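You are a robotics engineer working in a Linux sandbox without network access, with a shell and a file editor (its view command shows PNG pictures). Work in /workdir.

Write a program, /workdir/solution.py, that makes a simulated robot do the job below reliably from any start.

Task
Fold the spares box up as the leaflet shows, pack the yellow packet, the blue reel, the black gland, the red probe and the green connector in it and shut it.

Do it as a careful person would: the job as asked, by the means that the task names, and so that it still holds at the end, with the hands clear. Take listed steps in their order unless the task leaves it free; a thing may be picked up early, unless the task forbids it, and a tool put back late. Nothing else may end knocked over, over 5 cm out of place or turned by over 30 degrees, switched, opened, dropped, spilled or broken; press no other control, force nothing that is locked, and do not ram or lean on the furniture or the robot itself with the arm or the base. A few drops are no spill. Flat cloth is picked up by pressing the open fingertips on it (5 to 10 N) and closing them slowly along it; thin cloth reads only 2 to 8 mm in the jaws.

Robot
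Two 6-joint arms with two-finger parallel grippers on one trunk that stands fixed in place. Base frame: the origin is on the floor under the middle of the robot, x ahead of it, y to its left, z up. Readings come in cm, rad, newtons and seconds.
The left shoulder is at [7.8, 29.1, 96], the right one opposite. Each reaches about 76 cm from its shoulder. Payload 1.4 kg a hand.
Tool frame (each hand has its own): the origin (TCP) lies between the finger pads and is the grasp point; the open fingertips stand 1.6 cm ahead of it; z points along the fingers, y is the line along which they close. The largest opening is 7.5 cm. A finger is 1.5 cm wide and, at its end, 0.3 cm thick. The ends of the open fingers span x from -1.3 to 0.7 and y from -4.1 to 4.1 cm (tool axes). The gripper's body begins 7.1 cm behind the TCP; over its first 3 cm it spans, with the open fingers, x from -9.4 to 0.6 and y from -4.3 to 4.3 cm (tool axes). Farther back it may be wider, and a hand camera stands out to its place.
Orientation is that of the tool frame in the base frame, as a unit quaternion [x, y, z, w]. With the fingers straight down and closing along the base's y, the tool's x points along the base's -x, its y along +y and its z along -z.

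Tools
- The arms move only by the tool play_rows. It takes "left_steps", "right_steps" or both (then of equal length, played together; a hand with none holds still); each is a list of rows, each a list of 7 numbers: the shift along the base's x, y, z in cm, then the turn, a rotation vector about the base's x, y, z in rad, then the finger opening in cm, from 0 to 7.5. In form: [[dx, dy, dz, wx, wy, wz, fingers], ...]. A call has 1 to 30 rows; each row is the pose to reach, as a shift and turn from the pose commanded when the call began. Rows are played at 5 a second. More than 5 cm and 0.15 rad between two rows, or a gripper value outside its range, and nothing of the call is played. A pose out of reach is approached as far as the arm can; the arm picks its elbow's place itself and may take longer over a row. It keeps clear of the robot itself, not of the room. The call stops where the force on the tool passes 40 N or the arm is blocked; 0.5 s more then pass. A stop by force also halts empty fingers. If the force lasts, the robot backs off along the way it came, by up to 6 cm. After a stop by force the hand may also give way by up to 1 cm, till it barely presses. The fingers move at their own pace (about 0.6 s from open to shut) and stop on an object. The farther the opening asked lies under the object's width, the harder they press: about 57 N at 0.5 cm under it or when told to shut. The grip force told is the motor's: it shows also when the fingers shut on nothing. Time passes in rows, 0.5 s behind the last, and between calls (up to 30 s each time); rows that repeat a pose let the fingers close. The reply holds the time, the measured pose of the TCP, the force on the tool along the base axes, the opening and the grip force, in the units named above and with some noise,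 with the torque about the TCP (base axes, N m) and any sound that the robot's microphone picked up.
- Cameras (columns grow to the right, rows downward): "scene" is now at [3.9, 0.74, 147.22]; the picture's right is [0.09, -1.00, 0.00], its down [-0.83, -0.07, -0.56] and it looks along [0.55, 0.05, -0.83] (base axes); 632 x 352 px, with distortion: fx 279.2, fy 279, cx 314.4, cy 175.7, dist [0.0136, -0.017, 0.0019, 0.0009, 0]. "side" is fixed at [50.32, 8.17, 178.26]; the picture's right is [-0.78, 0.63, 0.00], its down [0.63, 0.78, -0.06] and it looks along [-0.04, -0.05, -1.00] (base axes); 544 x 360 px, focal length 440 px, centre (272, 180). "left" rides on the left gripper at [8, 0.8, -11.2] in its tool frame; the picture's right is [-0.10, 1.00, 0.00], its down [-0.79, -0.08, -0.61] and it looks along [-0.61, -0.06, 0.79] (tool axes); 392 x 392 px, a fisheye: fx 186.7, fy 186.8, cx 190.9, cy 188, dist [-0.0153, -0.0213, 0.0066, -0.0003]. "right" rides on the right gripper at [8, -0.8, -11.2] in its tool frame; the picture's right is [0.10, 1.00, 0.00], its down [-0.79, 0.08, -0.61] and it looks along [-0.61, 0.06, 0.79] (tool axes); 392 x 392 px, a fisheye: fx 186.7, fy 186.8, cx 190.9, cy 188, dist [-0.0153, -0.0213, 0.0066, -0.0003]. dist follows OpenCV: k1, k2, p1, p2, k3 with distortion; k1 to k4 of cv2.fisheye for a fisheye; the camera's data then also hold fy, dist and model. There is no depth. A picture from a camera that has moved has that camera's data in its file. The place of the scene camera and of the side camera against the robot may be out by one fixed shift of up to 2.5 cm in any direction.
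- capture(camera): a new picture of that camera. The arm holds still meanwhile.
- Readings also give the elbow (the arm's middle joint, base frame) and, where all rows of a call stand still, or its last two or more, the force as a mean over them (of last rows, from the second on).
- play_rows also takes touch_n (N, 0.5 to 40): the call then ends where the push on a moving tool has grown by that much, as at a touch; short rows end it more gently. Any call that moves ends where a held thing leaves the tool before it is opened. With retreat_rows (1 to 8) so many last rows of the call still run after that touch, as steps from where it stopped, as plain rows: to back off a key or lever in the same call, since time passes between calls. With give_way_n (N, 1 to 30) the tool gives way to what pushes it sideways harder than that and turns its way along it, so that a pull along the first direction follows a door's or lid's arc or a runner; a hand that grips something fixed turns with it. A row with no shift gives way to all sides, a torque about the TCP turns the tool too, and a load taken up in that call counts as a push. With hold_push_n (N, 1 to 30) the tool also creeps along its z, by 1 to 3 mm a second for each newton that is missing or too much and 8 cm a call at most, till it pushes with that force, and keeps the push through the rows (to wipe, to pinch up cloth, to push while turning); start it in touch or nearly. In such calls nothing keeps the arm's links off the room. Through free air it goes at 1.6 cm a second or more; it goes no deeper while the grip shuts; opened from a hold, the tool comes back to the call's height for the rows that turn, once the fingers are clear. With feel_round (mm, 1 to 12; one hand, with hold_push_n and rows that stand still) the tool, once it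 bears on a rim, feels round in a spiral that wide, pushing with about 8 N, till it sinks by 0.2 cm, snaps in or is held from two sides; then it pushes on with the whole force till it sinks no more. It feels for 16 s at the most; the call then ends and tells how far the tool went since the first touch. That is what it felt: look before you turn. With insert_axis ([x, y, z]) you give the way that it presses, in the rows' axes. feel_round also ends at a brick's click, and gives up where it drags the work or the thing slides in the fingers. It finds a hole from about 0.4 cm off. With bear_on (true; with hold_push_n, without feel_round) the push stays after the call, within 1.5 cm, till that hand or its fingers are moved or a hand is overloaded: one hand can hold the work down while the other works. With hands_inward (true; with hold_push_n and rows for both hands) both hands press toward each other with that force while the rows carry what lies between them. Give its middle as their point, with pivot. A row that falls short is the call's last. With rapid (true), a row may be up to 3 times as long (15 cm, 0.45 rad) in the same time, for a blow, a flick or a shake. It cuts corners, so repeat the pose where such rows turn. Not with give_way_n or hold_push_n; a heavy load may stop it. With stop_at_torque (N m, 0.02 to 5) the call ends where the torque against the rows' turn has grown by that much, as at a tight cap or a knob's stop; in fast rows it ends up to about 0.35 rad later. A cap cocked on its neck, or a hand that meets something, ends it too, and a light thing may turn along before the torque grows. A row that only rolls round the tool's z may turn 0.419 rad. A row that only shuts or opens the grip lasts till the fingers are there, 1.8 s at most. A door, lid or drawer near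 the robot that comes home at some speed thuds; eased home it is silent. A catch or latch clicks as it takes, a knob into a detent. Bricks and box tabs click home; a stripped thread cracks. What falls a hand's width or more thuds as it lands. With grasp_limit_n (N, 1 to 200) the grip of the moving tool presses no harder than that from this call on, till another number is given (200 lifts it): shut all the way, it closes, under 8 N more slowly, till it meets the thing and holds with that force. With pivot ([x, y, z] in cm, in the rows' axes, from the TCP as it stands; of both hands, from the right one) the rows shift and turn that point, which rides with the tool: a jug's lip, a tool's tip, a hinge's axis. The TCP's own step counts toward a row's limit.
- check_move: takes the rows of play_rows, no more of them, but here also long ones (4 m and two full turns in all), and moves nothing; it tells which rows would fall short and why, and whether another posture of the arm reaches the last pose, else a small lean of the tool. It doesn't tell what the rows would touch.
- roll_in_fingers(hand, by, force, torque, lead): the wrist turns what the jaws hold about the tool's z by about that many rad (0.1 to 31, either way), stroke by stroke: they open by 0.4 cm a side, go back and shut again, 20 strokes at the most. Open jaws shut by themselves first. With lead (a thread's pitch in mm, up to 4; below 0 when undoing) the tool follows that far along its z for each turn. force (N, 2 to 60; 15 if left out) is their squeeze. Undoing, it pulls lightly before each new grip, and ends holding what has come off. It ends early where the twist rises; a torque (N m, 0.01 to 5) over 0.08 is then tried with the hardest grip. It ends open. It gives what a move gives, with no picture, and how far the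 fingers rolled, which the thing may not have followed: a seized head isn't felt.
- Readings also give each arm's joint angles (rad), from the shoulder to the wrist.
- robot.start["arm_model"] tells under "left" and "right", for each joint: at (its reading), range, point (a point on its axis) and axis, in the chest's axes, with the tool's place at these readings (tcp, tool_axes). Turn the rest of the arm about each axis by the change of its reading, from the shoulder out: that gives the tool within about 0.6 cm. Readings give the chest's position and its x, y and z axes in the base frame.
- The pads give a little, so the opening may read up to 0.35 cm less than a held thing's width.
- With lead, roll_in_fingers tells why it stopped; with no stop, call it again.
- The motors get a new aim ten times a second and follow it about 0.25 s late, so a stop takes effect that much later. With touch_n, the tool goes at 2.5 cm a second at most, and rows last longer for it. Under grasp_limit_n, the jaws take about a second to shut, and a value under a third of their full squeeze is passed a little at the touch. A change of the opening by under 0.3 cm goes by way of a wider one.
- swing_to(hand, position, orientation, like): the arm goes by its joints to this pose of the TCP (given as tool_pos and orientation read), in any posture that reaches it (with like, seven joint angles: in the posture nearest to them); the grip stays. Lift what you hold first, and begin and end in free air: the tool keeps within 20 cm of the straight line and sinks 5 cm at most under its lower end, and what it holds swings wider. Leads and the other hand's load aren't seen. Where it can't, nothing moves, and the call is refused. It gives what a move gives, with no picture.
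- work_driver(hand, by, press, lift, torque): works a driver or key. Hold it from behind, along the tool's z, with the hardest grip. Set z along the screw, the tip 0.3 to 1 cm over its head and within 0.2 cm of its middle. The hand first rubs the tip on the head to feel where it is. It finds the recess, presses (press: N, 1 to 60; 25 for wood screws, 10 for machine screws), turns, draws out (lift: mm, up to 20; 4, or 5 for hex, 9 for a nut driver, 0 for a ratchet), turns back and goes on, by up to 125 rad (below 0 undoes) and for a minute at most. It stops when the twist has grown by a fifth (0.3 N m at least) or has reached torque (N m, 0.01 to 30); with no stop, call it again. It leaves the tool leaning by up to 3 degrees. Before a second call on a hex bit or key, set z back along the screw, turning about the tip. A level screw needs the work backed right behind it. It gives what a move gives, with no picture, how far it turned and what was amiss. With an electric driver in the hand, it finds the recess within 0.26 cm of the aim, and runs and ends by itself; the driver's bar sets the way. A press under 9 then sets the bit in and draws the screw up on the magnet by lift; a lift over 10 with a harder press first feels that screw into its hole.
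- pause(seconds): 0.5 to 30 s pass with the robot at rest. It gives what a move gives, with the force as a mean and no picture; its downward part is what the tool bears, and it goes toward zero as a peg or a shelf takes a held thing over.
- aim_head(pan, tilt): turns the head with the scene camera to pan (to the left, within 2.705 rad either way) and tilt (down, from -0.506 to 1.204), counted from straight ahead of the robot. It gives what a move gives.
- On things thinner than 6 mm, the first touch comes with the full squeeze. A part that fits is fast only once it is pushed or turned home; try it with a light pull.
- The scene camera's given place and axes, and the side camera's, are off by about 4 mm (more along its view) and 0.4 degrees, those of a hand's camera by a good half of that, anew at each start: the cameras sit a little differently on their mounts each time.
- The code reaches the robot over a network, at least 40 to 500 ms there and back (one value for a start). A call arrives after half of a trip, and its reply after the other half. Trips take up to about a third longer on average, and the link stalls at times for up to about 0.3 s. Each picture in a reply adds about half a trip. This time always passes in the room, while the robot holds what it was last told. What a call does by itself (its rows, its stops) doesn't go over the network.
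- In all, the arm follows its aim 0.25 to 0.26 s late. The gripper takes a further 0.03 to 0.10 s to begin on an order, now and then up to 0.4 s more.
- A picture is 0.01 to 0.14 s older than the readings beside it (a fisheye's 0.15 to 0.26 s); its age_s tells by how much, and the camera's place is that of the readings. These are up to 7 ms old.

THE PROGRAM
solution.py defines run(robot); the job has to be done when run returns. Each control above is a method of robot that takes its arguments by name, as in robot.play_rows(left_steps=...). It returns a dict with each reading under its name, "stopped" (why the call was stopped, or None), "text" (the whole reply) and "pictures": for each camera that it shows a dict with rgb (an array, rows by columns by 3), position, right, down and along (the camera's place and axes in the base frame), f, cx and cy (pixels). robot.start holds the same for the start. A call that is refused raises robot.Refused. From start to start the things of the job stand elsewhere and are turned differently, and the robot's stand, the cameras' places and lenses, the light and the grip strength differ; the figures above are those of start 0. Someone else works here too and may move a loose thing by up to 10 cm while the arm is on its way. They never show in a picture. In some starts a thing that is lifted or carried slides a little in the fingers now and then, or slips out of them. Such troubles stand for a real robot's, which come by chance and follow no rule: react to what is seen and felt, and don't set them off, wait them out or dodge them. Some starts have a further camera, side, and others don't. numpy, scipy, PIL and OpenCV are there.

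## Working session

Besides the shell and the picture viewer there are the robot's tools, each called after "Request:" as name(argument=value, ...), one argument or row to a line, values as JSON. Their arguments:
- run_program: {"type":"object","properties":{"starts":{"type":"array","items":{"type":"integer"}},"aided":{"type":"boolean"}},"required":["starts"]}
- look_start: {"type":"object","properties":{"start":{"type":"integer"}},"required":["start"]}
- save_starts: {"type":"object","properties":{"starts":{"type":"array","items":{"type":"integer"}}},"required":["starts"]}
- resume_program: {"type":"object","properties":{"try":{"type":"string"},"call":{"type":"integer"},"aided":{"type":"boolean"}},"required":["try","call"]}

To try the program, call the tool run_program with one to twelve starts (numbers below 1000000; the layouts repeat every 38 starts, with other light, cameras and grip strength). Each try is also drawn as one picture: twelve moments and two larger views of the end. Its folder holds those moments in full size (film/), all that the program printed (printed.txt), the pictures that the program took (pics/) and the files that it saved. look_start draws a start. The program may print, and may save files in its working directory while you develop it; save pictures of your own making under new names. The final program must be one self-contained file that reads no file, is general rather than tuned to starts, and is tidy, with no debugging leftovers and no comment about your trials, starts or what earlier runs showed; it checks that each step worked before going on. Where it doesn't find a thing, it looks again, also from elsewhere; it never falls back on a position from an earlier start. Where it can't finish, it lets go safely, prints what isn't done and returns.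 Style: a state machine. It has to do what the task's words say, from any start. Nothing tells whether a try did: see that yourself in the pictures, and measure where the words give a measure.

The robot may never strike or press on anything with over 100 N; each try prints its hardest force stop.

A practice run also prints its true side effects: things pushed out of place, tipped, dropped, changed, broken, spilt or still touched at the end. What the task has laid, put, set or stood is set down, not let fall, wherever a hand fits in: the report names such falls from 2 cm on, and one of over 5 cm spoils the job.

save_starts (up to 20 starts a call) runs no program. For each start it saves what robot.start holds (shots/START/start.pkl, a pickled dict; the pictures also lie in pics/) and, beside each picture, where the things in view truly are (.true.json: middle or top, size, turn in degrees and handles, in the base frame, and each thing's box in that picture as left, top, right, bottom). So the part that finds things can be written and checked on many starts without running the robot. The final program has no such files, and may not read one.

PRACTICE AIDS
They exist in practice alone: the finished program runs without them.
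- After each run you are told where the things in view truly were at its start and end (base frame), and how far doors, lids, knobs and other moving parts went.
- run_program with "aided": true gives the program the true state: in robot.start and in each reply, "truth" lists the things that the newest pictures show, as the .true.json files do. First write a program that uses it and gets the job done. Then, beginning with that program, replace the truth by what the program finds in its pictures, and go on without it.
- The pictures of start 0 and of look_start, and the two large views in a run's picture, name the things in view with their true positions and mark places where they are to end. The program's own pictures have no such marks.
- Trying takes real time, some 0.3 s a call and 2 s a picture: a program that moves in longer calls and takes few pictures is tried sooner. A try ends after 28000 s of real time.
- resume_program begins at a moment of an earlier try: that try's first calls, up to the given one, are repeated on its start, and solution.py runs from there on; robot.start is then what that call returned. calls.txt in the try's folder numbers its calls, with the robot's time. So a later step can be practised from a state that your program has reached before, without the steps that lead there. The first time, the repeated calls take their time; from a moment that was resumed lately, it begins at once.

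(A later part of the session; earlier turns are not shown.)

Request:
run_program(
  starts=[0,2,8,14,15,21,3,4,9,13,28,34],
  aided=true,
)

```text
start 0: the program ran to its end; ended at 1424 s after 719 calls; force stops 1, the hardest at 40 N; side effects: none; picture: runs/061_start0/film.png
truly, at the start (base frame, cm): spares box middle [45.8, 1.1, 72.1], turned 172.0 degrees; yellow packet middle [36.3, 29.6, 73.0], turned 146.0 degrees; spares box inside top [45.8, 1.0, 72.3], turned 172.0 degrees; blue reel middle [48.0, 29.8, 72.9], turned -139.0 degrees; black gland middle [63.4, 19.1, 73.1], turned -82.0 degrees; red probe middle [74.2, -30.2, 73.0], turned -85.0 degrees; green connector middle [64.9, -28.4, 73.0], turned -136.0 degrees; spares box right front ear middle [35.7, 12.5, 72.1], turned to -0.0 degrees (shut 90.0, open 0.0); surge arrester socket middle [42.0, -58.5, 74.3], turned -83.0 degrees; spares box right side middle [34.2, 2.9, 72.1], turned to 0.0 degrees (shut 90.0, open 0.0); spares box wall top middle [47.7, 13.6, 72.1], turned to -0.0 degrees (shut 90.0, open 0.0); spares box inner wall middle [48.1, 16.4, 72.1], turned to -0.0 degrees (shut 90.0, open 0.0); spares box front wall middle [47.2, 10.7, 72.1], turned to -0.0 degrees (shut 90.0, open 0.0); black plug-in fuse middle [40.0, -66.0, 73.1], turned -86.0 degrees; spares box lid flap middle [41.7, -26.2, 72.1], turned to 0.0 degrees (shut 90.0, open 0.0); spares box right back ear middle [32.8, -6.7, 72.1], turned to 0.0 degrees (shut 90.0, open 0.0)
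truly, at the end (base frame, cm): spares box middle [40.6, 0.2, 72.1], turned -179.0 degrees; yellow packet middle [44.5, 2.9, 73.3], turned -178.0 degrees; spares box inside top [40.6, 0.0, 72.3], turned -179.0 degrees; blue reel middle [43.9, -3.0, 73.2], turned 134.0 degrees; black gland middle [37.6, -3.2, 73.4], turned -90.0 degrees; red probe middle [37.1, 3.2, 73.3], turned -89.0 degrees; green connector middle [37.0, 0.1, 73.3], turned -180.0 degrees; spares box wall top middle [40.5, 7.0, 77.3], turned to 82.7 degrees (shut 90.0, open 0.0); spares box right front ear middle [34.3, 6.9, 74.7], turned to 89.6 degrees (shut 90.0, open 0.0); spares box front wall middle [40.5, 7.4, 74.7], turned to 89.5 degrees (shut 90.0, open 0.0); spares box inner wall middle [40.5, 6.6, 74.8], turned to 96.5 degrees (shut 90.0, open 0.0); spares box lid flap middle [40.5, 6.2, 75.0], turned to 87.0 degrees (shut 90.0, open 0.0); spares box left front ear middle [46.7, 7.1, 74.7], turned to 89.6 degrees (shut 90.0, open 0.0); spares box lid middle [40.6, -0.5, 77.2], turned to 92.7 degrees (shut 90.0, open 0.0); spares box right lid wing middle [32.3, -0.4, 75.3], turned to 102.4 degrees (shut 90.0, open 0.0); spares box right side middle [31.5, 0.0, 74.7], turned to 89.7 degrees (shut 90.0, open 0.0)
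truly, parts that move: spares box right front ear turns from 90 (shut) to 0 (open) degrees: -0 at the start, -26.1 to 172 on the way, 89.6 at the end; spares box right side turns from 90 (shut) to 0 (open) degrees: 0 at the start, 0 to 147.4 on the way, 89.7 at the end; spares box wall top turns from 90 (shut) to 0 (open) degrees: -0 at the start, -0.1 to 82.7 on the way, 82.7 at the end; spares box inner wall turns from 90 (shut) to 0 (open) degrees: -0 at the start, -1.5 to 113.9 on the way, 96.5 at the end; spares box front wall turns from 90 (shut) to 0 (open) degrees: -0 at the start, -0.3 to 90.5 on the way, 89.5 at the end; spares box lid flap turns from 90 (shut) to 0 (open) degrees: 0 at the start, 0 to 123 on the way, 87 at the end; spares box right back ear turns from 90 (shut) to 0 (open) degrees: 0 at the start, -26.4 to 170.9 on the way, 89.9 at the end; spares box right lid wing turns from 90 (shut) to 0 (open) degrees: 0 at the start, 0 to 172 on the way, 102.4 at the end

start 2: the program ran to its end; ended at 1611 s after 669 calls; force stops 0; side effects: none; picture: runs/061_start2/film.png
truly, at the start (base frame, cm): spares box middle [32.4, -1.7, 72.1], turned 174.0 degrees; yellow packet middle [46.2, 28.9, 73.0], turned -27.0 degrees; spares box inside top [32.4, -1.9, 72.3], turned 174.0 degrees; blue reel middle [53.8, 11.5, 72.9], turned -170.0 degrees; black gland middle [29.8, 33.9, 73.1], turned 108.0 degrees; red probe middle [55.3, -26.8, 73.0], turned -86.0 degrees; green connector middle [48.9, -15.2, 73.0], turned 36.0 degrees; spares box inner wall middle [33.9, 13.7, 72.1], turned to -0.0 degrees (shut 90.0, open 0.0); spares box wall top middle [33.6, 10.8, 72.1], turned to -0.0 degrees (shut 90.0, open 0.0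); spares box front wall middle [33.4, 8.0, 72.1], turned to -0.0 degrees (shut 90.0, open 0.0); spares box left front ear middle [45.0, 6.8, 72.1], turned to -0.0 degrees (shut 90.0, open 0.0); surge arrester socket middle [32.0, -58.5, 74.3], turned -83.0 degrees; spares box right front ear middle [21.7, 9.1, 72.1], turned to -0.0 degrees (shut 90.0, open 0.0); spares box lid flap middle [29.7, -29.3, 72.1], turned to 0.0 degrees (shut 90.0, open 0.0); spares box left side middle [44.1, -2.9, 72.1], turned to -0.0 degrees (shut 90.0, open 0.0); black plug-in fuse middle [30.0, -66.0, 73.1], turned -86.0 degrees
truly, at the end (base frame, cm): spares box middle [40.2, 1.0, 72.1], turned -180.0 degrees; yellow packet middle [44.0, 3.7, 73.3], turned 0.0 degrees; spares box inside top [40.2, 0.8, 72.3], turned -180.0 degrees; blue reel middle [43.2, -1.9, 73.2], turned 94.0 degrees; black gland middle [36.4, -2.4, 73.4], turned 90.0 degrees; red probe middle [36.8, 4.2, 73.3], turned -90.0 degrees; green connector middle [36.6, 1.0, 73.3], turned 0.0 degrees; spares box wall top middle [40.2, 7.8, 77.3], turned to 82.0 degrees (shut 90.0, open 0.0); spares box right front ear middle [34.0, 7.8, 74.7], turned to 89.6 degrees (shut 90.0, open 0.0); spares box front wall middle [40.2, 8.2, 74.7], turned to 89.5 degrees (shut 90.0, open 0.0); spares box inner wall middle [40.2, 7.5, 74.8], turned to 97.1 degrees (shut 90.0, open 0.0); spares box lid flap middle [40.2, 7.0, 74.9], turned to 86.6 degrees (shut 90.0, open 0.0); spares box left front ear middle [46.5, 7.8, 74.7], turned to 89.6 degrees (shut 90.0, open 0.0); spares box lid middle [40.2, 0.3, 77.1], turned to 93.1 degrees (shut 90.0, open 0.0); spares box right lid wing middle [32.0, 0.5, 75.3], turned to 102.6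 degrees (shut 90.0, open 0.0); spares box right side middle [31.1, 1.0, 74.7], turned to 90.2 degrees (shut 90.0, open 0.0)
truly, parts that move: spares box inner wall turns from 90 (shut) to 0 (open) degrees: -0 at the start, -1.4 to 113 on the way, 97.1 at the end; spares box wall top turns from 90 (shut) to 0 (open) degrees: -0 at the start, -0.1 to 82.1 on the way, 82 at the end; spares box front wall turns from 90 (shut) to 0 (open) degrees: -0 at the start, -0.2 to 90.9 on the way, 89.5 at the end; spares box left front ear turns from 90 (shut) to 0 (open) degrees: -0 at the start, -9.7 to 171.8 on the way, 89.6 at the end; spares box right front ear turns from 90 (shut) to 0 (open) degrees: -0 at the start, -39.6 to 172 on the way, 89.6 at the end; spares box lid flap turns from 90 (shut) to 0 (open) degrees: 0 at the start, 0 to 121.3 on the way, 86.6 at the end; spares box left side turns from 90 (shut) to 0 (open) degrees: -0 at the start, -0 to 140.9 on the way, 88.8 at the end; spares box lid turns from 90 (shut) to 0 (open) degrees: -0 at the start, -0.3 to 93.1 on the way, 93.1 at the end

start 8: the program ran to its end; ended at 1530 s after 768 calls; force stops 3, the hardest at 40 N; side effects: none; picture: runs/061_start8/film.png
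truly, at the start (base frame, cm): spares box middle [41.7, 4.4, 72.1], turned -180.0 degrees; yellow packet middle [47.1, 36.9, 73.0], turned 84.0 degrees; spares box inside top [41.8, 4.2, 72.3], turned -180.0 degrees; blue reel middle [33.4, 33.0, 72.9], turned -68.0 degrees; black gland middle [50.4, 28.5, 73.1], turned -135.0 degrees; red probe middle [30.3, -30.6, 73.0], turned -96.0 degrees; green connector middle [41.1, -34.4, 73.0], turned 18.0 degrees; spares box right front ear middle [30.0, 14.1, 72.1], turned to -0.0 degrees (shut 90.0, open 0.0); spares box right side middle [30.0, 4.3, 72.1], turned to 0.0 degrees (shut 90.0, open 0.0); spares box right back ear middle [30.1, -5.4, 72.1], turned to 0.0 degrees (shut 90.0, open 0.0); spares box front wall middle [41.7, 14.1, 72.1], turned to -0.0 degrees (shut 90.0, open 0.0); spares box wall top middle [41.7, 17.0, 72.1], turned to -0.0 degrees (shut 90.0, open 0.0); spares box inner wall middle [41.7, 19.8, 72.1], turned to -0.0 degrees (shut 90.0, open 0.0); spares box right lid wing middle [31.2, -14.9, 72.1], turned to 0.0 degrees (shut 90.0, open 0.0); spares box back wall middle [41.8, -5.3, 72.1], turned to -0.0 degrees (shut 90.0, open 0.0); spares box lid middle [41.9, -14.5, 72.1], turned to -0.0 degrees (shut 90.0, open 0.0)
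truly, at the end (base frame, cm): spares box middle [38.9, 0.4, 72.1], turned 180.0 degrees; yellow packet middle [42.4, 3.1, 73.3], turned 0.0 degrees; spares box inside top [38.9, 0.2, 72.3], turned 180.0 degrees; blue reel middle [42.0, -2.9, 73.2], turned -158.0 degrees; black gland middle [35.2, -2.9, 73.4], turned -89.0 degrees; red probe middle [35.7, 3.5, 73.3], turned -90.0 degrees; green connector middle [35.0, 0.3, 73.3], turned 0.0 degrees; spares box wall top middle [38.9, 7.2, 77.3], turned to 85.5 degrees (shut 90.0, open 0.0); spares box right front ear middle [32.6, 7.2, 74.7], turned to 89.6 degrees (shut 90.0, open 0.0); spares box front wall middle [38.9, 7.5, 74.7], turned to 89.5 degrees (shut 90.0, open 0.0); spares box inner wall middle [38.9, 6.8, 74.8], turned to 93.7 degrees (shut 90.0, open 0.0); spares box lid flap middle [38.9, 6.4, 75.1], turned to 87.1 degrees (shut 90.0, open 0.0); spares box left front ear middle [45.1, 7.2, 74.7], turned to 89.6 degrees (shut 90.0, open 0.0); spares box lid middle [38.9, -0.3, 77.2], turned to 92.6 degrees (shut 90.0, open 0.0); spares box right lid wing middle [30.6, 0.0, 75.3], turned to 102.3 degrees (shut 90.0, open 0.0); spares box right side middle [29.7, 0.4, 74.7], turned to 89.7 degrees (shut 90.0, open 0.0)
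truly, parts that move: spares box right front ear turns from 90 (shut) to 0 (open) degrees: -0 at the start, -19.3 to 172 on the way, 89.6 at the end; spares box right side turns from 90 (shut) to 0 (open) degrees: 0 at the start, 0 to 144.9 on the way, 89.7 at the end; spares box right back ear turns from 90 (shut) to 0 (open) degrees: 0 at the start, -19.6 to 167.1 on the way, 91.1 at the end; spares box front wall turns from 90 (shut) to 0 (open) degrees: -0 at the start, -0.2 to 90.5 on the way, 89.5 at the end; spares box wall top turns from 90 (shut) to 0 (open) degrees: -0 at the start, -0.2 to 91.5 on the way, 85.5 at the end; spares box inner wall turns from 90 (shut) to 0 (open) degrees: -0 at the start, -1.5 to 110.1 on the way, 93.7 at the end; spares box right lid wing turns from 90 (shut) to 0 (open) degrees: 0 at the start, 0 to 172 on the way, 102.3 at the end; spares box back wall turns from 90 (shut) to 0 (open) degrees: -0 at the start, -0.4 to 90.6 on the way, 87.7 at the end

start 14: the program ran to its end; ended at 1446 s after 658 calls; force stops 0; side effects: none; picture: runs/061_start14/film.png
truly, at the start (base frame, cm): spares box middle [45.1, 1.4, 72.1], turned 150.0 degrees; yellow packet middle [38.1, 34.6, 73.0], turned 33.0 degrees; spares box inside top [45.0, 1.3, 72.3], turned 150.0 degrees; blue reel middle [62.4, 20.0, 72.9], turned 6.0 degrees; black gland middle [53.9, 32.3, 73.1], turned -126.0 degrees; red probe middle [50.7, -39.0, 73.0], turned -110.0 degrees; green connector middle [65.4, -8.7, 73.0], turned 115.0 degrees; surge arrester socket middle [42.0, -58.5, 74.3], turned -83.0 degrees; spares box lid flap middle [31.1, -22.5, 72.1], turned to 0.0 degrees (shut 90.0, open 0.0); black plug-in fuse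 middle [40.0, -66.0, 73.1], turned -86.0 degrees; spares box left lid wing middle [44.6, -20.5, 72.1], turned to 0.0 degrees (shut 90.0, open 0.0); red plug-in fuse middle [40.0, -72.0, 73.1], turned -98.0 degrees; black fuse holder middle [55.0, -60.5, 75.1], turned -94.0 degrees; spares box lid middle [35.5, -14.9, 72.1], turned to -0.0 degrees (shut 90.0, open 0.0); red fuse holder middle [55.0, -66.5, 75.1], turned -85.0 degrees; spares box right lid wing middle [26.2, -9.8, 72.1], turned to 0.0 degrees (shut 90.0, open 0.0)
truly, at the end (base frame, cm): spares box middle [41.3, 1.1, 72.1], turned -178.0 degrees; yellow packet middle [45.0, 3.6, 73.3], turned 2.0 degrees; spares box inside top [41.3, 0.9, 72.3], turned -178.0 degrees; blue reel middle [44.6, -2.0, 73.2], turned -80.0 degrees; black gland middle [38.2, -2.5, 73.4], turned -88.0 degrees; red probe middle [37.8, 4.1, 73.3], turned -87.0 degrees; green connector middle [37.3, 1.0, 73.3], turned 2.0 degrees; spares box wall top middle [41.1, 7.9, 77.3], turned to 83.8 degrees (shut 90.0, open 0.0); spares box right front ear middle [34.8, 7.7, 74.7], turned to 89.6 degrees (shut 90.0, open 0.0); spares box front wall middle [41.1, 8.3, 74.7], turned to 89.5 degrees (shut 90.0, open 0.0); spares box inner wall middle [41.1, 7.6, 74.8], turned to 95.4 degrees (shut 90.0, open 0.0); spares box lid flap middle [41.1, 7.1, 75.1], turned to 87.5 degrees (shut 90.0, open 0.0); spares box left front ear middle [47.3, 8.1, 74.7], turned to 89.6 degrees (shut 90.0, open 0.0); spares box lid middle [41.3, 0.4, 77.2], turned to 92.3 degrees (shut 90.0, open 0.0); spares box right lid wing middle [33.0, 0.5, 75.4], turned to 102.5 degrees (shut 90.0, open 0.0); spares box right side middle [32.1, 0.8, 74.7], turned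 to 89.7 degrees (shut 90.0, open 0.0)
truly, parts that move: spares box lid flap turns from 90 (shut) to 0 (open) degrees: 0 at the start, 0 to 125.7 on the way, 87.5 at the end; spares box left lid wing turns from 90 (shut) to 0 (open) degrees: 0 at the start, 0 to 172 on the way, 102.7 at the end; spares box lid turns from 90 (shut) to 0 (open) degrees: -0 at the start, -0.3 to 92.3 on the way, 92.3 at the end; spares box right lid wing turns from 90 (shut) to 0 (open) degrees: 0 at the start, 0 to 172 on the way, 102.5 at the end; spares box right front ear turns from 90 (shut) to 0 (open) degrees: -0 at the start, -34.6 to 170.4 on the way, 89.6 at the end; spares box left side turns from 90 (shut) to 0 (open) degrees: -0 at the start, -0 to 145.7 on the way, 88.9 at the end; spares box left back ear turns from 90 (shut) to 0 (open) degrees: 0 at the start, -21.6 to 171.6 on the way, 93.5 at the end; spares box left front ear turns from 90 (shut) to 0 (open) degrees: -0 at the start, -21.3 to 171.2 on the way, 89.6 at the end

start 15: the program ran to its end; ended at 971 s after 439 calls; force stops 4, the hardest at 43 N; side effects: none; picture: runs/061_start15/film.png
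truly, at the start (base frame, cm): spares box middle [46.5, -10.3, 72.1], turned -29.0 degrees; yellow packet middle [43.2, 19.6, 73.0], turned -161.0 degrees; spares box inside top [46.6, -10.1, 72.3], turned -29.0 degrees; blue reel middle [34.8, 20.6, 72.9], turned -84.0 degrees; black gland middle [47.7, 27.8, 73.1], turned -148.0 degrees; red probe middle [44.7, -52.2, 73.0], turned -106.0 degrees; green connector middle [51.1, -33.5, 73.0], turned 73.0 degrees; spares box left front ear middle [31.6, -13.1, 72.1], turned to -0.0 degrees (shut 90.0, open 0.0); spares box left back ear middle [41.0, 3.9, 72.1], turned to 0.0 degrees (shut 90.0, open 0.0); spares box left side middle [36.3, -4.6, 72.1], turned to 0.0 degrees (shut 90.0, open 0.0); spares box inner wall middle [39.0, -23.8, 72.1], turned to -0.0 degrees (shut 90.0, open 0.0); spares box wall top middle [40.4, -21.3, 72.1], turned to -0.0 degrees (shut 90.0, open 0.0); spares box front wall middle [41.8, -18.8, 72.1], turned to -0.0 degrees (shut 90.0, open 0.0); spares box left lid wing middle [46.6, 11.7, 72.1], turned to 0.0 degrees (shut 90.0, open 0.0); spares box back wall middle [51.2, -1.8, 72.1], turned to -0.0 degrees (shut 90.0, open 0.0); spares box right front ear middle [52.0, -24.5, 72.1], turned to -0.0 degrees (shut 90.0, open 0.0)
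truly, at the end (base frame, cm): spares box middle [39.6, 0.4, 72.1], turned -2.0 degrees; yellow packet middle [57.3, 28.7, 73.0], turned 178.0 degrees; spares box inside top [39.6, 0.6, 72.3], turned -2.0 degrees; blue reel middle [28.8, 33.2, 72.9], turned -42.0 degrees; black gland middle [34.3, -31.1, 73.1], turned 86.0 degrees; red probe middle [44.7, -52.2, 73.0], turned -106.0 degrees; green connector middle [51.1, -33.5, 73.0], turned 73.0 degrees; surge arrester socket middle [37.0, -63.5, 74.3], turned -83.0 degrees; spares box lid flap middle [40.6, 28.1, 72.2], turned to 0.1 degrees (shut 90.0, open 0.0); spares box left lid wing middle [29.7, 20.1, 72.2], turned to 0.2 degrees (shut 90.0, open 0.0); black plug-in fuse middle [35.0, -71.0, 73.1], turned -86.0 degrees; spares box lid middle [40.3, 19.4, 72.1], turned to -0.0 degrees (shut 90.0, open 0.0); black fuse holder middle [50.0, -65.5, 75.1], turned -94.0 degrees; spares box wall top middle [39.2, -10.5, 76.0], turned to 26.1 degrees (shut 90.0, open 0.0); spares box inner wall middle [39.2, -8.7, 77.9], turned to 71.5 degrees (shut 90.0, open 0.0)
truly, parts that move: spares box left front ear turns from 90 (shut) to 0 (open) degrees: -0 at the start, -71.4 to 172 on the way, 94.9 at the end; spares box left back ear turns from 90 (shut) to 0 (open) degrees: 0 at the start, -71.7 to 170.2 on the way, 92.4 at the end; spares box left side turns from 90 (shut) to 0 (open) degrees: 0 at the start, 0 to 160.7 on the way, 91.9 at the end; spares box inner wall turns from 90 (shut) to 0 (open) degrees: -0 at the start, -0.3 to 121.6 on the way, 71.5 at the end; spares box wall top turns from 90 (shut) to 0 (open) degrees: -0 at the start, -0.7 to 49.7 on the way, 26.1 at the end; spares box front wall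 turns from 90 (shut) to 0 (open) degrees: -0 at the start, -0.3 to 80.7 on the way, 43.4 at the end; spares box left lid wing turns from 90 (shut) to 0 (open) degrees: 0 at the start, 0 to 0.3 on the way, 0.2 at the end; spares box back wall turns from 90 (shut) to 0 (open) degrees: -0 at the start, -0.7 to 3.2 on the way, 0 at the end

start 21: the program ran to its end; ended at 1722 s after 889 calls; force stops 1, the hardest at 40 N; side effects: none; picture: runs/061_start21/film.png
truly, at the start (base frame, cm): spares box middle [40.3, -6.9, 72.1], turned -175.0 degrees; yellow packet middle [36.9, 17.1, 73.0], turned -144.0 degrees; spares box inside top [40.3, -7.0, 72.3], turned -175.0 degrees; blue reel middle [33.9, 25.4, 72.9], turned 83.0 degrees; black gland middle [29.0, 16.1, 73.1], turned 81.0 degrees; red probe middle [66.3, -35.1, 73.0], turned 118.0 degrees; green connector middle [27.7, -26.6, 73.0], turned 107.0 degrees; spares box right back ear middle [29.5, -17.6, 72.1], turned to 0.0 degrees (shut 90.0, open 0.0); spares box right lid wing middle [31.5, -27.0, 72.1], turned to 0.0 degrees (shut 90.0, open 0.0); spares box back wall middle [41.2, -16.6, 72.1], turned to -0.0 degrees (shut 90.0, open 0.0); spares box lid middle [42.0, -25.7, 72.1], turned to -0.0 degrees (shut 90.0, open 0.0); spares box right side middle [28.6, -8.0, 72.1], turned to 0.0 degrees (shut 90.0, open 0.0); spares box lid flap middle [42.9, -34.4, 72.1], turned to 0.0 degrees (shut 90.0, open 0.0); spares box right front ear middle [27.7, 1.8, 72.1], turned to -0.0 degrees (shut 90.0, open 0.0); spares box left lid wing middle [52.7, -25.0, 72.1], turned to 0.0 degrees (shut 90.0, open 0.0); spares box left back ear middle [52.8, -15.4, 72.1], turned to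 0.0 degrees (shut 90.0, open 0.0)
truly, at the end (base frame, cm): spares box middle [40.9, 2.2, 72.1], turned -179.0 degrees; yellow packet middle [44.6, 4.8, 73.3], turned -178.0 degrees; spares box inside top [40.9, 2.0, 72.3], turned -179.0 degrees; blue reel middle [44.0, -0.7, 73.2], turned 50.0 degrees; black gland middle [37.3, -1.3, 73.4], turned 91.0 degrees; red probe middle [36.7, 5.2, 73.3], turned 92.0 degrees; green connector middle [36.9, 2.1, 73.3], turned 0.0 degrees; spares box wall top middle [40.7, 9.0, 77.3], turned to 87.6 degrees (shut 90.0, open 0.0); spares box right front ear middle [34.6, 8.8, 74.7], turned to 89.6 degrees (shut 90.0, open 0.0); spares box front wall middle [40.7, 9.3, 74.7], turned to 89.4 degrees (shut 90.0, open 0.0); spares box inner wall middle [40.8, 8.6, 74.8], turned to 91.6 degrees (shut 90.0, open 0.0); spares box lid flap middle [40.8, 8.2, 74.9], turned to 86.6 degrees (shut 90.0, open 0.0); spares box left front ear middle [47.0, 9.2, 74.7], turned to 89.6 degrees (shut 90.0, open 0.0); spares box lid middle [40.9, 1.5, 77.1], turned to 93.2 degrees (shut 90.0, open 0.0); spares box right lid wing middle [32.6, 1.5, 75.3], turned to 102.5 degrees (shut 90.0, open 0.0); spares box right side middle [31.8, 1.9, 74.7], turned to 90.5 degrees (shut 90.0, open 0.0)
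truly, parts that move: spares box right back ear turns from 90 (shut) to 0 (open) degrees: 0 at the start, -35.2 to 172 on the way, 90.4 at the end; spares box right lid wing turns from 90 (shut) to 0 (open) degrees: 0 at the start, 0 to 172 on the way, 102.5 at the end; spares box back wall turns from 90 (shut) to 0 (open) degrees: -0 at the start, -0.9 to 90.6 on the way, 87.7 at the end; spares box lid turns from 90 (shut) to 0 (open) degrees: -0 at the start, -0.2 to 93.6 on the way, 93.2 at the end; spares box right side turns from 90 (shut) to 0 (open) degrees: 0 at the start, 0 to 150.3 on the way, 90.5 at the end; spares box lid flap turns from 90 (shut) to 0 (open) degrees: 0 at the start, 0 to 124.6 on the way, 86.6 at the end; spares box right front ear turns from 90 (shut) to 0 (open) degrees: -0 at the start, -34.8 to 172 on the way, 89.6 at the end; spares box left lid wing turns from 90 (shut) to 0 (open) degrees: 0 at the start, 0 to 172 on the way, 102.5 at the end

start 3: the program ran to its end; ended at 726 s after 307 calls; force stops 0; side effects: none; picture: runs/061_start3/film.png
truly, at the start (base frame, cm): spares box middle [47.5, -8.0, 72.1], turned 172.0 degrees; yellow packet middle [48.1, 21.7, 73.0], turned 170.0 degrees; spares box inside top [47.5, -8.1, 72.3], turned 172.0 degrees; blue reel middle [67.6, 25.9, 72.9], turned 129.0 degrees; black gland middle [38.8, 31.0, 73.1], turned 31.0 degrees; red probe middle [49.3, -44.8, 73.0], turned 78.0 degrees; green connector middle [64.2, -25.7, 73.0], turned 59.0 degrees; surge arrester socket middle [42.0, -63.5, 74.3], turned -83.0 degrees; black plug-in fuse middle [40.0, -71.0, 73.1], turned -86.0 degrees; spares box lid flap middle [43.6, -35.4, 72.1], turned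 to 0.0 degrees (shut 90.0, open 0.0); red plug-in fuse middle [40.0, -77.0, 73.1], turned -98.0 degrees; black fuse holder middle [55.0, -65.5, 75.1], turned -94.0 degrees; red fuse holder middle [55.0, -71.5, 75.1], turned -85.0 degrees; spares box right lid wing middle [34.3, -25.5, 72.1], turned to 0.0 degrees (shut 90.0, open 0.0); spares box lid middle [44.8, -26.7, 72.1], turned to 0.0 degrees (shut 90.0, open 0.0); spares box left lid wing middle [55.3, -28.5, 72.1], turned to 0.0 degrees (shut 90.0, open 0.0)
truly, at the end (base frame, cm): spares box middle [38.8, 4.5, 72.2], turned -172.0 degrees; yellow packet middle [53.2, 26.2, 73.0], turned 177.0 degrees; spares box inside top [38.8, 4.4, 72.3], turned -172.0 degrees; blue reel middle [67.6, 25.9, 72.9], turned 129.0 degrees; black gland middle [38.8, 31.0, 73.1], turned 31.0 degrees; red probe middle [49.3, -44.8, 73.0], turned 78.0 degrees; green connector middle [39.4, -44.2, 73.0], turned -23.0 degrees; surge arrester socket middle [42.0, -63.5, 74.3], turned -83.0 degrees; spares box inner wall middle [36.6, 19.8, 72.8], turned to -1.1 degrees (shut 90.0, open 0.0); spares box lid flap middle [42.8, -22.8, 72.2], turned to 0.1 degrees (shut 90.0, open 0.0); spares box right lid wing middle [31.1, -16.0, 72.2], turned to 0.3 degrees (shut 90.0, open 0.0); spares box wall top middle [37.0, 17.0, 72.2], turned to 12.8 degrees (shut 90.0, open 0.0); spares box right front ear middle [26.5, 11.7, 74.8], turned to -44.7 degrees (shut 90.0, open 0.0); black plug-in fuse middle [40.0, -71.0, 73.1], turned -86.0 degrees; spares box front wall middle [37.4, 14.2, 72.1], turned to -0.0 degrees (shut 90.0, open 0.0)
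truly, parts that move: spares box lid flap turns from 90 (shut) to 0 (open) degrees: 0 at the start, 0 to 0.1 on the way, 0.1 at the end; spares box right lid wing turns from 90 (shut) to 0 (open) degrees: 0 at the start, 0 to 0.3 on the way, 0.3 at the end; spares box lid turns from 90 (shut) to 0 (open) degrees: 0 at the start, -0.1 to 0 on the way, -0 at the end; spares box left lid wing turns from 90 (shut) to 0 (open) degrees: 0 at the start, 0 to 0.2 on the way, 0.2 at the end; spares box right back ear turns from 90 (shut) to 0 (open) degrees: 0 at the start, -78.8 to 1.3 on the way, -44.9 at the end; spares box right front ear turns from 90 (shut) to 0 (open) degrees: -0 at the start, -78.6 to 0.1 on the way, -44.7 at the end; spares box front wall turns from 90 (shut) to 0 (open) degrees: -0 at the start, -0.2 to 0.5 on the way, -0 at the end; spares box right side turns from 90 (shut) to 0 (open) degrees: 0 at the start, 0 to 162.6 on the way, 91.9 at the end

start 4: the program ran to its end; ended at 1523 s after 742 calls; force stops 0; side effects: none; picture: runs/061_start4/film.png
truly, at the start (base frame, cm): spares box middle [45.5, 9.5, 72.1], turned 178.0 degrees; yellow packet middle [31.2, 33.9, 73.0], turned -114.0 degrees; spares box inside top [45.5, 9.3, 72.3], turned 178.0 degrees; blue reel middle [38.8, 44.4, 72.9], turned 144.0 degrees; black gland middle [27.8, 24.5, 73.1], turned 121.0 degrees; red probe middle [30.0, -19.5, 73.0], turned 112.0 degrees; green connector middle [55.4, -29.2, 73.0], turned -83.0 degrees; spares box right lid wing middle [34.1, -9.3, 72.1], turned to 0.0 degrees (shut 90.0, open 0.0); spares box right back ear middle [33.4, 0.3, 72.1], turned to 0.0 degrees (shut 90.0, open 0.0); spares box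 lid middle [44.7, -9.4, 72.1], turned to -0.0 degrees (shut 90.0, open 0.0); spares box back wall middle [45.1, -0.2, 72.1], turned to -0.0 degrees (shut 90.0, open 0.0); spares box lid flap middle [44.4, -18.2, 72.1], turned to 0.0 degrees (shut 90.0, open 0.0); spares box right side middle [33.8, 10.0, 72.1], turned to 0.0 degrees (shut 90.0, open 0.0); spares box left lid wing middle [55.3, -10.2, 72.1], turned to 0.0 degrees (shut 90.0, open 0.0); spares box right front ear middle [34.3, 19.7, 72.1], turned to -0.0 degrees (shut 90.0, open 0.0); spares box left back ear middle [56.8, -0.7, 72.1], turned to 0.0 degrees (shut 90.0, open 0.0)
truly, at the end (base frame, cm): spares box middle [41.5, 0.3, 72.1], turned -180.0 degrees; yellow packet middle [44.7, 3.1, 73.3], turned 178.0 degrees; spares box inside top [41.5, 0.1, 72.3], turned -180.0 degrees; blue reel middle [44.6, -3.2, 73.2], turned 51.0 degrees; black gland middle [38.1, -3.3, 73.4], turned 90.0 degrees; red probe middle [37.3, 3.6, 73.3], turned 91.0 degrees; green connector middle [38.0, 0.4, 73.3], turned 179.0 degrees; spares box wall top middle [41.5, 7.1, 77.3], turned to 89.5 degrees (shut 90.0, open 0.0); spares box right front ear middle [35.3, 7.1, 74.7], turned to 89.6 degrees (shut 90.0, open 0.0); spares box front wall middle [41.5, 7.5, 74.7], turned to 89.4 degrees (shut 90.0, open 0.0); spares box inner wall middle [41.5, 6.8, 74.7], turned to 89.7 degrees (shut 90.0, open 0.0); spares box lid flap middle [41.5, 6.3, 74.9], turned to 86.4 degrees (shut 90.0, open 0.0); surge arrester socket middle [37.0, -48.5, 74.3], turned -83.0 degrees; spares box left front ear middle [47.7, 7.2, 74.7], turned to 89.6 degrees (shut 90.0, open 0.0); spares box lid middle [41.6, -0.4, 77.1], turned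 to 93.4 degrees (shut 90.0, open 0.0); spares box right lid wing middle [33.3, -0.2, 75.2], turned to 102.0 degrees (shut 90.0, open 0.0)
truly, parts that move: spares box right lid wing turns from 90 (shut) to 0 (open) degrees: 0 at the start, 0 to 171.8 on the way, 102 at the end; spares box right back ear turns from 90 (shut) to 0 (open) degrees: 0 at the start, -34.8 to 171.8 on the way, 90.4 at the end; spares box lid turns from 90 (shut) to 0 (open) degrees: -0 at the start, -0.3 to 93.4 on the way, 93.4 at the end; spares box back wall turns from 90 (shut) to 0 (open) degrees: -0 at the start, -0.1 to 90.6 on the way, 87.7 at the end; spares box lid flap turns from 90 (shut) to 0 (open) degrees: 0 at the start, 0 to 123.2 on the way, 86.4 at the end; spares box right side turns from 90 (shut) to 0 (open) degrees: 0 at the start, 0 to 150.1 on the way, 89.7 at the end; spares box left lid wing turns from 90 (shut) to 0 (open) degrees: 0 at the start, 0 to 172 on the way, 102.7 at the end; spares box right front ear turns from 90 (shut) to 0 (open) degrees: -0 at the start, -34.3 to 172 on the way, 89.6 at the end

start 9: the program ran to its end; ended at 991 s after 408 calls; force stops 0; side effects: none; picture: runs/061_start9/film.png
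truly, at the start (base frame, cm): spares box middle [49.0, 10.4, 72.1], turned -175.0 degrees; yellow packet middle [58.5, 35.2, 73.0], turned 157.0 degrees; spares box inside top [49.0, 10.2, 72.3], turned -175.0 degrees; blue reel middle [48.7, 37.1, 72.9], turned -30.0 degrees; black gland middle [39.0, 34.2, 73.1], turned 119.0 degrees; red probe middle [31.3, 2.1, 73.0], turned -2.0 degrees; green connector middle [46.6, -25.9, 73.0], turned 1.0 degrees; spares box right back ear middle [38.2, -0.3, 72.1], turned to 0.0 degrees (shut 90.0, open 0.0); spares box right side middle [37.3, 9.3, 72.1], turned to 0.0 degrees (shut 90.0, open 0.0); spares box right lid wing middle [40.1, -9.7, 72.1], turned to 0.0 degrees (shut 90.0, open 0.0); spares box right front ear middle [36.5, 19.1, 72.1], turned to -0.0 degrees (shut 90.0, open 0.0); spares box back wall middle [49.9, 0.7, 72.1], turned to -0.0 degrees (shut 90.0, open 0.0); spares box lid middle [50.7, -8.5, 72.1], turned to -0.0 degrees (shut 90.0, open 0.0); spares box front wall middle [48.1, 20.1, 72.1], turned to -0.0 degrees (shut 90.0, open 0.0); spares box lid flap middle [51.5, -17.2, 72.1], turned to 0.0 degrees (shut 90.0, open 0.0); spares box wall top middle [47.9, 23.0, 72.1], turned to -0.0 degrees (shut 90.0, open 0.0)
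truly, at the end (base frame, cm): spares box middle [40.2, 0.3, 72.2], turned 173.0 degrees; yellow packet middle [58.5, 35.2, 73.0], turned 157.0 degrees; spares box inside top [40.1, 0.1, 72.3], turned 173.0 degrees; blue reel middle [48.7, 37.1, 72.9], turned -30.0 degrees; black gland middle [39.0, 34.2, 73.1], turned 119.0 degrees; red probe middle [32.5, 40.7, 73.0], turned 115.0 degrees; green connector middle [53.5, -32.5, 73.0], turned -2.0 degrees; surge arrester socket middle [37.0, -48.5, 74.3], turned -83.0 degrees; black plug-in fuse middle [35.0, -56.0, 73.1], turned -86.0 degrees; red plug-in fuse middle [35.0, -62.0, 73.1], turned -98.0 degrees; spares box lid flap middle [36.8, -27.2, 72.2], turned to 0.1 degrees (shut 90.0, open 0.0); black fuse holder middle [50.0, -50.5, 75.1], turned -94.0 degrees; red fuse holder middle [50.0, -56.5, 75.1], turned -85.0 degrees; spares box right lid wing middle [27.3, -17.6, 72.2], turned to 0.2 degrees (shut 90.0, open 0.0); spares box lid middle [37.9, -18.5, 72.1], turned to 0.0 degrees (shut 90.0, open 0.0); spares box right front ear middle [30.2, 10.6, 74.7], turned to -41.3 degrees (shut 90.0, open 0.0)
truly, parts that move: spares box right back ear turns from 90 (shut) to 0 (open) degrees: 0 at the start, -140 to 0.2 on the way, -74.8 at the end; spares box right side turns from 90 (shut) to 0 (open) degrees: 0 at the start, 0 to 162.2 on the way, 89.8 at the end; spares box right lid wing turns from 90 (shut) to 0 (open) degrees: 0 at the start, 0 to 0.3 on the way, 0.2 at the end; spares box right front ear turns from 90 (shut) to 0 (open) degrees: -0 at the start, -76.7 to 0.2 on the way, -41.3 at the end; spares box back wall turns from 90 (shut) to 0 (open) degrees: -0 at the start, -0.6 to 0.1 on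 the way, -0 at the end; spares box lid turns from 90 (shut) to 0 (open) degrees: -0 at the start, -0.1 to 0.1 on the way, 0 at the end; spares box front wall turns from 90 (shut) to 0 (open) degrees: -0 at the start, -0.2 to 0.5 on the way, -0 at the end; spares box lid flap turns from 90 (shut) to 0 (open) degrees: 0 at the start, 0 to 0.2 on the way, 0.1 at the end

start 13: the program ran to its end; ended at 2618 s after 1051 calls; force stops 1, the hardest at 40 N; side effects: none; picture: runs/061_start13/film.png
truly, at the start (base frame, cm): spares box middle [41.4, 0.0, 72.1], turned -167.0 degrees; yellow packet middle [22.2, 8.5, 73.0], turned -101.0 degrees; spares box inside top [41.4, -0.1, 72.3], turned -167.0 degrees; blue reel middle [42.9, 26.3, 72.9], turned -151.0 degrees; black gland middle [33.5, 24.3, 73.1], turned -109.0 degrees; red probe middle [29.4, -32.9, 73.0], turned 79.0 degrees; green connector middle [37.6, -33.8, 73.0], turned -150.0 degrees; spares box inner wall middle [37.9, 15.1, 72.1], turned to -0.0 degrees (shut 90.0, open 0.0); spares box wall top middle [38.5, 12.3, 72.1], turned to -0.0 degrees (shut 90.0, open 0.0); spares box front wall middle [39.2, 9.5, 72.1], turned to -0.0 degrees (shut 90.0, open 0.0); spares box right back ear middle [32.2, -12.0, 72.1], turned to 0.0 degrees (shut 90.0, open 0.0); spares box right front ear middle [27.8, 6.9, 72.1], turned to -0.0 degrees (shut 90.0, open 0.0); spares box right side middle [30.0, -2.6, 72.1], turned to 0.0 degrees (shut 90.0, open 0.0); spares box right lid wing middle [35.4, -21.1, 72.1], turned to 0.0 degrees (shut 90.0, open 0.0); spares box left front ear middle [50.6, 12.2, 72.1], turned to -0.0 degrees (shut 90.0, open 0.0); spares box back wall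 middle [43.6, -9.4, 72.1], turned to -0.0 degrees (shut 90.0, open 0.0)
truly, at the end (base frame, cm): spares box middle [40.4, 1.6, 72.1], turned -180.0 degrees; yellow packet middle [43.5, 4.1, 73.3], turned -177.0 degrees; spares box inside top [40.4, 1.4, 72.3], turned -180.0 degrees; blue reel middle [43.4, -1.6, 73.2], turned 121.0 degrees; red probe middle [36.3, 4.8, 73.3], turned 89.0 degrees; green connector middle [36.4, 1.6, 73.3], turned -179.0 degrees; spares box wall top middle [40.3, 8.4, 77.3], turned to 82.9 degrees (shut 90.0, open 0.0); spares box right front ear middle [34.1, 8.3, 74.7], turned to 89.6 degrees (shut 90.0, open 0.0); spares box front wall middle [40.3, 8.7, 74.7], turned to 89.5 degrees (shut 90.0, open 0.0); spares box inner wall middle [40.3, 8.0, 74.8], turned to 96.3 degrees (shut 90.0, open 0.0); spares box lid flap middle [40.4, 7.6, 75.2], turned to 87.6 degrees (shut 90.0, open 0.0); spares box left front ear middle [46.6, 8.4, 74.7], turned to 89.6 degrees (shut 90.0, open 0.0); spares box lid middle [40.4, 0.9, 77.3], turned to 92.1 degrees (shut 90.0, open 0.0); spares box right lid wing middle [32.1, 1.1, 75.4], turned to 102.5 degrees (shut 90.0, open 0.0); spares box right side middle [31.2, 1.5, 74.7], turned to 89.7 degrees (shut 90.0, open 0.0); spares box right back ear middle [34.2, -5.2, 74.7], turned to 91.9 degrees (shut 90.0, open 0.0)
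truly, parts that move: spares box inner wall turns from 90 (shut) to 0 (open) degrees: -0 at the start, -1.2 to 113.3 on the way, 96.3 at the end; spares box wall top turns from 90 (shut) to 0 (open) degrees: -0 at the start, -0.1 to 84.4 on the way, 82.9 at the end; spares box front wall turns from 90 (shut) to 0 (open) degrees: -0 at the start, -0.4 to 90.5 on the way, 89.5 at the end; spares box right back ear turns from 90 (shut) to 0 (open) degrees: 0 at the start, -37.7 to 170.8 on the way, 91.9 at the end; spares box right front ear turns from 90 (shut) to 0 (open) degrees: -0 at the start, -37.3 to 172 on the way, 89.6 at the end; spares box right side turns from 90 (shut) to 0 (open) degrees: 0 at the start, 0 to 150.9 on the way, 89.7 at the end; spares box right lid wing turns from 90 (shut) to 0 (open) degrees: 0 at the start, 0 to 172 on the way, 102.5 at the end; spares box left front ear turns from 90 (shut) to 0 (open) degrees: -0 at the start, -8.1 to 167.4 on the way, 89.6 at the end

start 28: the program ran to its end; ended at 1572 s after 801 calls; force stops 0; side effects: none; picture: runs/061_start28/film.png
truly, at the start (base frame, cm): spares box middle [45.1, -7.0, 72.1], turned 158.0 degrees; yellow packet middle [47.0, 17.0, 73.0], turned -159.0 degrees; spares box inside top [45.0, -7.2, 72.3], turned 158.0 degrees; blue reel middle [58.6, 15.5, 72.9], turned -73.0 degrees; black gland middle [63.8, 5.6, 73.1], turned -42.0 degrees; red probe middle [26.4, -29.4, 73.0], turned -173.0 degrees; green connector middle [58.0, -27.9, 73.0], turned 4.0 degrees; spares box lid middle [37.9, -24.6, 72.1], turned to -0.0 degrees (shut 90.0, open 0.0); spares box back wall middle [41.4, -16.1, 72.1], turned to -0.0 degrees (shut 90.0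, open 0.0); spares box right lid wing middle [28.0, -20.9, 72.1], turned to 0.0 degrees (shut 90.0, open 0.0); spares box left lid wing middle [47.7, -28.9, 72.1], turned to 0.0 degrees (shut 90.0, open 0.0); spares box right back ear middle [30.6, -11.6, 72.1], turned to 0.0 degrees (shut 90.0, open 0.0); spares box lid flap middle [34.6, -32.7, 72.1], turned to -0.0 degrees (shut 90.0, open 0.0); spares box left back ear middle [52.3, -20.4, 72.1], turned to 0.0 degrees (shut 90.0, open 0.0); spares box right side middle [34.2, -2.6, 72.1], turned to 0.0 degrees (shut 90.0, open 0.0); spares box left side middle [55.9, -11.5, 72.1], turned to -0.0 degrees (shut 90.0, open 0.0)
truly, at the end (base frame, cm): spares box middle [40.7, 2.6, 72.1], turned -179.0 degrees; yellow packet middle [45.0, 5.1, 73.3], turned -179.0 degrees; spares box inside top [40.7, 2.4, 72.3], turned -179.0 degrees; blue reel middle [43.8, -1.0, 73.2], turned -163.0 degrees; black gland middle [37.3, -0.9, 73.4], turned 91.0 degrees; red probe middle [36.4, 5.5, 73.3], turned 92.0 degrees; green connector middle [36.5, 2.5, 73.3], turned 0.0 degrees; spares box wall top middle [40.6, 9.4, 77.3], turned to 83.9 degrees (shut 90.0, open 0.0); spares box right front ear middle [34.4, 9.3, 74.7], turned to 89.6 degrees (shut 90.0, open 0.0); spares box front wall middle [40.6, 9.7, 74.7], turned to 89.5 degrees (shut 90.0, open 0.0); spares box lid flap middle [40.6, 8.6, 75.2], turned to 87.6 degrees (shut 90.0, open 0.0); spares box inner wall middle [40.6, 9.0, 74.8], turned to 95.2 degrees (shut 90.0, open 0.0); spares box left front ear middle [46.8, 9.5, 74.7], turned to 89.6 degrees (shut 90.0, open 0.0); spares box lid middle [40.7, 1.9, 77.3], turned to 92.1 degrees (shut 90.0, open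 0.0); spares box right lid wing middle [32.4, 2.1, 75.4], turned to 102.3 degrees (shut 90.0, open 0.0); spares box right side middle [31.5, 2.5, 74.7], turned to 89.7 degrees (shut 90.0, open 0.0)
truly, parts that move: spares box lid turns from 90 (shut) to 0 (open) degrees: -0 at the start, -0.2 to 92.3 on the way, 92.1 at the end; spares box back wall turns from 90 (shut) to 0 (open) degrees: -0 at the start, -0.4 to 90.6 on the way, 87.7 at the end; spares box right lid wing turns from 90 (shut) to 0 (open) degrees: 0 at the start, 0 to 172 on the way, 102.3 at the end; spares box left lid wing turns from 90 (shut) to 0 (open) degrees: 0 at the start, 0 to 172 on the way, 102.6 at the end; spares box right back ear turns from 90 (shut) to 0 (open) degrees: 0 at the start, -35.5 to 172 on the way, 90.6 at the end; spares box lid flap turns from 90 (shut) to 0 (open) degrees: -0 at the start, -0 to 130.4 on the way, 87.6 at the end; spares box left back ear turns from 90 (shut) to 0 (open) degrees: 0 at the start, -30.1 to 172 on the way, 93.5 at the end; spares box right side turns from 90 (shut) to 0 (open) degrees: 0 at the start, 0 to 150.3 on the way, 89.7 at the end

start 34: the program ran to its end; ended at 2121 s after 933 calls; force stops 0; side effects: none; picture: runs/061_start34/film.png
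truly, at the start (base frame, cm): spares box middle [39.2, 4.3, 72.1], turned 157.0 degrees; yellow packet middle [27.7, 38.1, 73.0], turned -69.0 degrees; spares box inside top [39.1, 4.2, 72.3], turned 157.0 degrees; blue reel middle [43.3, 30.8, 72.9], turned 96.0 degrees; black gland middle [21.2, 25.6, 73.1], turned 100.0 degrees; red probe middle [54.9, -21.6, 73.0], turned 104.0 degrees; green connector middle [40.7, -34.6, 73.0], turned 44.0 degrees; spares box inner wall middle [45.2, 18.6, 72.1], turned to -0.0 degrees (shut 90.0, open 0.0); spares box wall top middle [44.1, 15.9, 72.1], turned to -0.0 degrees (shut 90.0, open 0.0); spares box right front ear middle [32.2, 17.8, 72.1], turned to -0.0 degrees (shut 90.0, open 0.0); surge arrester socket middle [27.0, -53.5, 74.3], turned -83.0 degrees; spares box front wall middle [42.9, 13.3, 72.1], turned to -0.0 degrees (shut 90.0, open 0.0); black fuse holder middle [40.0, -55.5, 75.1], turned -94.0 degrees; spares box right side middle [28.4, 8.8, 72.1], turned to 0.0 degrees (shut 90.0, open 0.0); black plug-in fuse middle [25.0, -61.0, 73.1], turned -86.0 degrees; spares box left front ear middle [53.7, 8.8, 72.1], turned to -0.0 degrees (shut 90.0, open 0.0)
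truly, at the end (base frame, cm): spares box middle [39.5, -0.3, 72.1], turned 177.0 degrees; yellow packet middle [42.9, 2.3, 73.3], turned 177.0 degrees; spares box inside top [39.4, -0.5, 72.3], turned 177.0 degrees; blue reel middle [42.5, -3.7, 73.2], turned 4.0 degrees; black gland middle [21.2, 25.6, 73.1], turned 100.0 degrees; red probe middle [54.2, -30.6, 73.0], turned 88.0 degrees; green connector middle [40.7, -34.6, 73.0], turned 44.0 degrees; surge arrester socket middle [27.0, -53.5, 74.3], turned -83.0 degrees; spares box lid flap middle [38.5, -20.7, 86.4], turned to 62.8 degrees (shut 90.0, open 0.0); black fuse holder middle [40.0, -55.5, 75.1], turned -94.0 degrees; black plug-in fuse middle [25.0, -61.0, 73.1], turned -86.0 degrees; red fuse holder middle [40.0, -61.5, 75.1], turned -85.0 degrees; spares box right lid wing middle [30.2, -14.8, 81.6], turned to 95.1 degrees (shut 90.0, open 0.0); red plug-in fuse middle [25.0, -67.0, 73.1], turned -98.0 degrees; spares box lid middle [38.7, -16.3, 80.0], turned to 0.2 degrees (shut 90.0, open 0.0); spares box left lid wing middle [47.0, -15.7, 81.6], turned to 102.8 degrees (shut 90.0, open 0.0)
truly, parts that move: spares box inner wall turns from 90 (shut) to 0 (open) degrees: -0 at the start, -1.2 to 113 on the way, 93.5 at the end; spares box wall top turns from 90 (shut) to 0 (open) degrees: -0 at the start, -0.1 to 86.1 on the way, 85.7 at the end; spares box right front ear turns from 90 (shut) to 0 (open) degrees: -0 at the start, -34.1 to 172 on the way, 89.6 at the end; spares box front wall turns from 90 (shut) to 0 (open) degrees: -0 at the start, -0.2 to 90.5 on the way, 89.5 at the end; spares box right side turns from 90 (shut) to 0 (open) degrees: 0 at the start, 0 to 150.1 on the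 way, 90.6 at the end; spares box left front ear turns from 90 (shut) to 0 (open) degrees: -0 at the start, -34 to 168.2 on the way, 89.6 at the end; spares box lid flap turns from 90 (shut) to 0 (open) degrees: 0 at the start, 0 to 114.4 on the way, 62.8 at the end; spares box left lid wing turns from 90 (shut) to 0 (open) degrees: 0 at the start, 0 to 172 on the way, 102.8 at the end
```

```bash
cd /workdir; cat pr.sh; for s in 3 9; do echo == $s; grep -v '^$' runs/061_start$s/printed.txt | cut -c1-150 | tail -n +4 | tail -42; done
```

```text
#!/bin/bash
# pr.sh RUN START [from-pattern]
grep -h . /workdir/runs/$1_start$2/printed.txt | grep -v "'taken: '\]" | sed -n "/${3:-.}/,\$p" | sed "s/ | fit.*//; s/ t0//" | cut -c1-${W:-170}
== 3
set_aside yellow packet 
pick left yellow packet (180, 10)
put left 
  parts 53,27 68,26 39,31 50,-45 65,-26
set_aside green connector 
pick right green connector (0, 38)
put right 
  parts 53,27 68,26 39,31 50,-45 40,-44
  look 326s  @47.7,-7.8,172 
drag 
  look 358s  @40.6,3.0,183 
drag 
  look 387s  @38.5,5.0,188 
pinch_up left wall top 0 0
   <left (1, 0, 0) 3.6>
   STOP 183 row 9 (left hand): the held thing left the tool; the commanded pose i [2.2, -2.3, -1.0] [0.0, 0.4, 0.5]
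  look 427s WT=9/10 @38.6,5.1,188 
pinch_up left wall top 8.6 1
   <left (1, 0, 0) 3.6>
  look 458s WT=11/13 @38.6,4.7,188 
pinch_up left left side 0 0
   <left (1, 10, 4) 1.9>
  look 492s LS=20/21? @38.7,4.7,188 
pinch_up left right side 0 0
   <left (-1, -20, 0) 2.8>
  look 524s RS=26/22? @38.8,4.7,187 
push_over left left side 153 18 16
   <left (0, 18, -90) 1.7>
  look 573s LS=86/88? LFE=-15/-15 LBE=-13/-15? @38.6,4.6,188 
push_over right right side 153 18 16
   <right (0, 18, -90) 1.5>
  look 620s RS=64/69? RFE=4/-1 RBE=3/-1 @38.7,4.7,189 
push_over right right side 153 18 19
   <right (0, 18, -90) 2.4>
  look 665s RS=60/95? RFE=12/-39 RBE=8/-39 @38.7,4.7,189 
push_over right right side 153 18 22
   <right (0, 18, -90) 2.3>
  look 711s RS=58/92? RFE=10/-45 RBE=15/-45 @38.7,4.7,189 
Stopped because the right side does not stay up. Not done: folding up the sides, folding in the ears, rolling over the front wall, folding in the wing
Not packed: yellow packet, blue reel, black gland, red probe, green connector.
FINAL SIDES the right side does not stay up WT=13 LS=88 LFE=-15 LBE=-15? RS=92 RFE=-45 RBE=-45 @38.8,4.5,188 t0
END sim 726 real 457 cpu 58 
== 9
   <left (1, 0, 4) 2.1>
  look 467s LS=3/4? @39.5,5.6,188 
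pinch_up left left side 3.0 1
   <left (1, 10, 4) 2.3>
  look 502s LS=22/23? @39.5,5.6,188 
pinch_up left right side 0 0
   <left (-1, -10, -2) 2.0>
  look 533s RS=22/22? @39.5,5.6,188 
push_over left left side 153 18 16
   <left (0, 18, -90) 2.3>
  look 585s LS=88/87? LFE=-10/-11 LBE=-10/-11? @39.4,5.6,188 
push_over right right side 153 18 16
   <right (0, 18, -90) 2.0>
  look 636s RS=64/70? RFE=4/-1 RBE=0/-1 @39.6,5.6,188 
push_over right right side 153 18 19
   <right (0, 18, -90) 2.2>
  look 686s RS=64/69? RFE=3/-1 RBE=-0/-1 @39.6,5.6,188 
push_over right right side 153 18 22
   <right (0, 18, -90) 2.1>
  look 739s RS=96/96? RFE=-38/-41 RBE=1/-41 @39.5,5.6,188 
drag 
  look 770s  @40.1,0.2,181 
fold_ear right left back ear
   <right (30, -3, 90, 0) 1.6>
fold_ear right right back ear
   <right (30, 20, 0, 0) 1.2>
  look 828s WT=16/11 LS=86/88? LBE=92/96? RS=90/91? RBE=5/-52? @39.2,0.8,176 
fold_ear right right back ear
   <right (30, 12, 0, 0) 2.2>
  look 868s WT=16/11 LS=86/87? RS=96/96? RBE=3/-77? @38.7,1.3,174 
drag 
  look 899s  @40.5,-0.1,178 
fold_ear right right back ear
   <right (30, 20, 0, 0) 1.2>
  look 934s WT=17/11 LS=86/87? RS=98/96? RBE=1/-82? @40.5,-0.1,178 
fold_ear right right back ear
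   <right (22, 20, 0, 0) 2.0>
  look 974s WT=16/11 LS=88/87? RS=92/90? RBE=4/-75? @39.6,0.7,173 
Stopped because folding in the back ears failed. Not done: folding in the ears, rolling over the front wall, folding in the wings and the flap, raisin
Not packed: yellow packet, blue reel, black gland, red probe, green connector.
FINAL EARS folding in the back ears failed WT=11 IW=4 LS=87? LFE=-10 LBE=95? RS=90 RFE=-41 RBE=-75? @40.2,0.3,173 t0
END sim 990 real 626 cpu 72 
```

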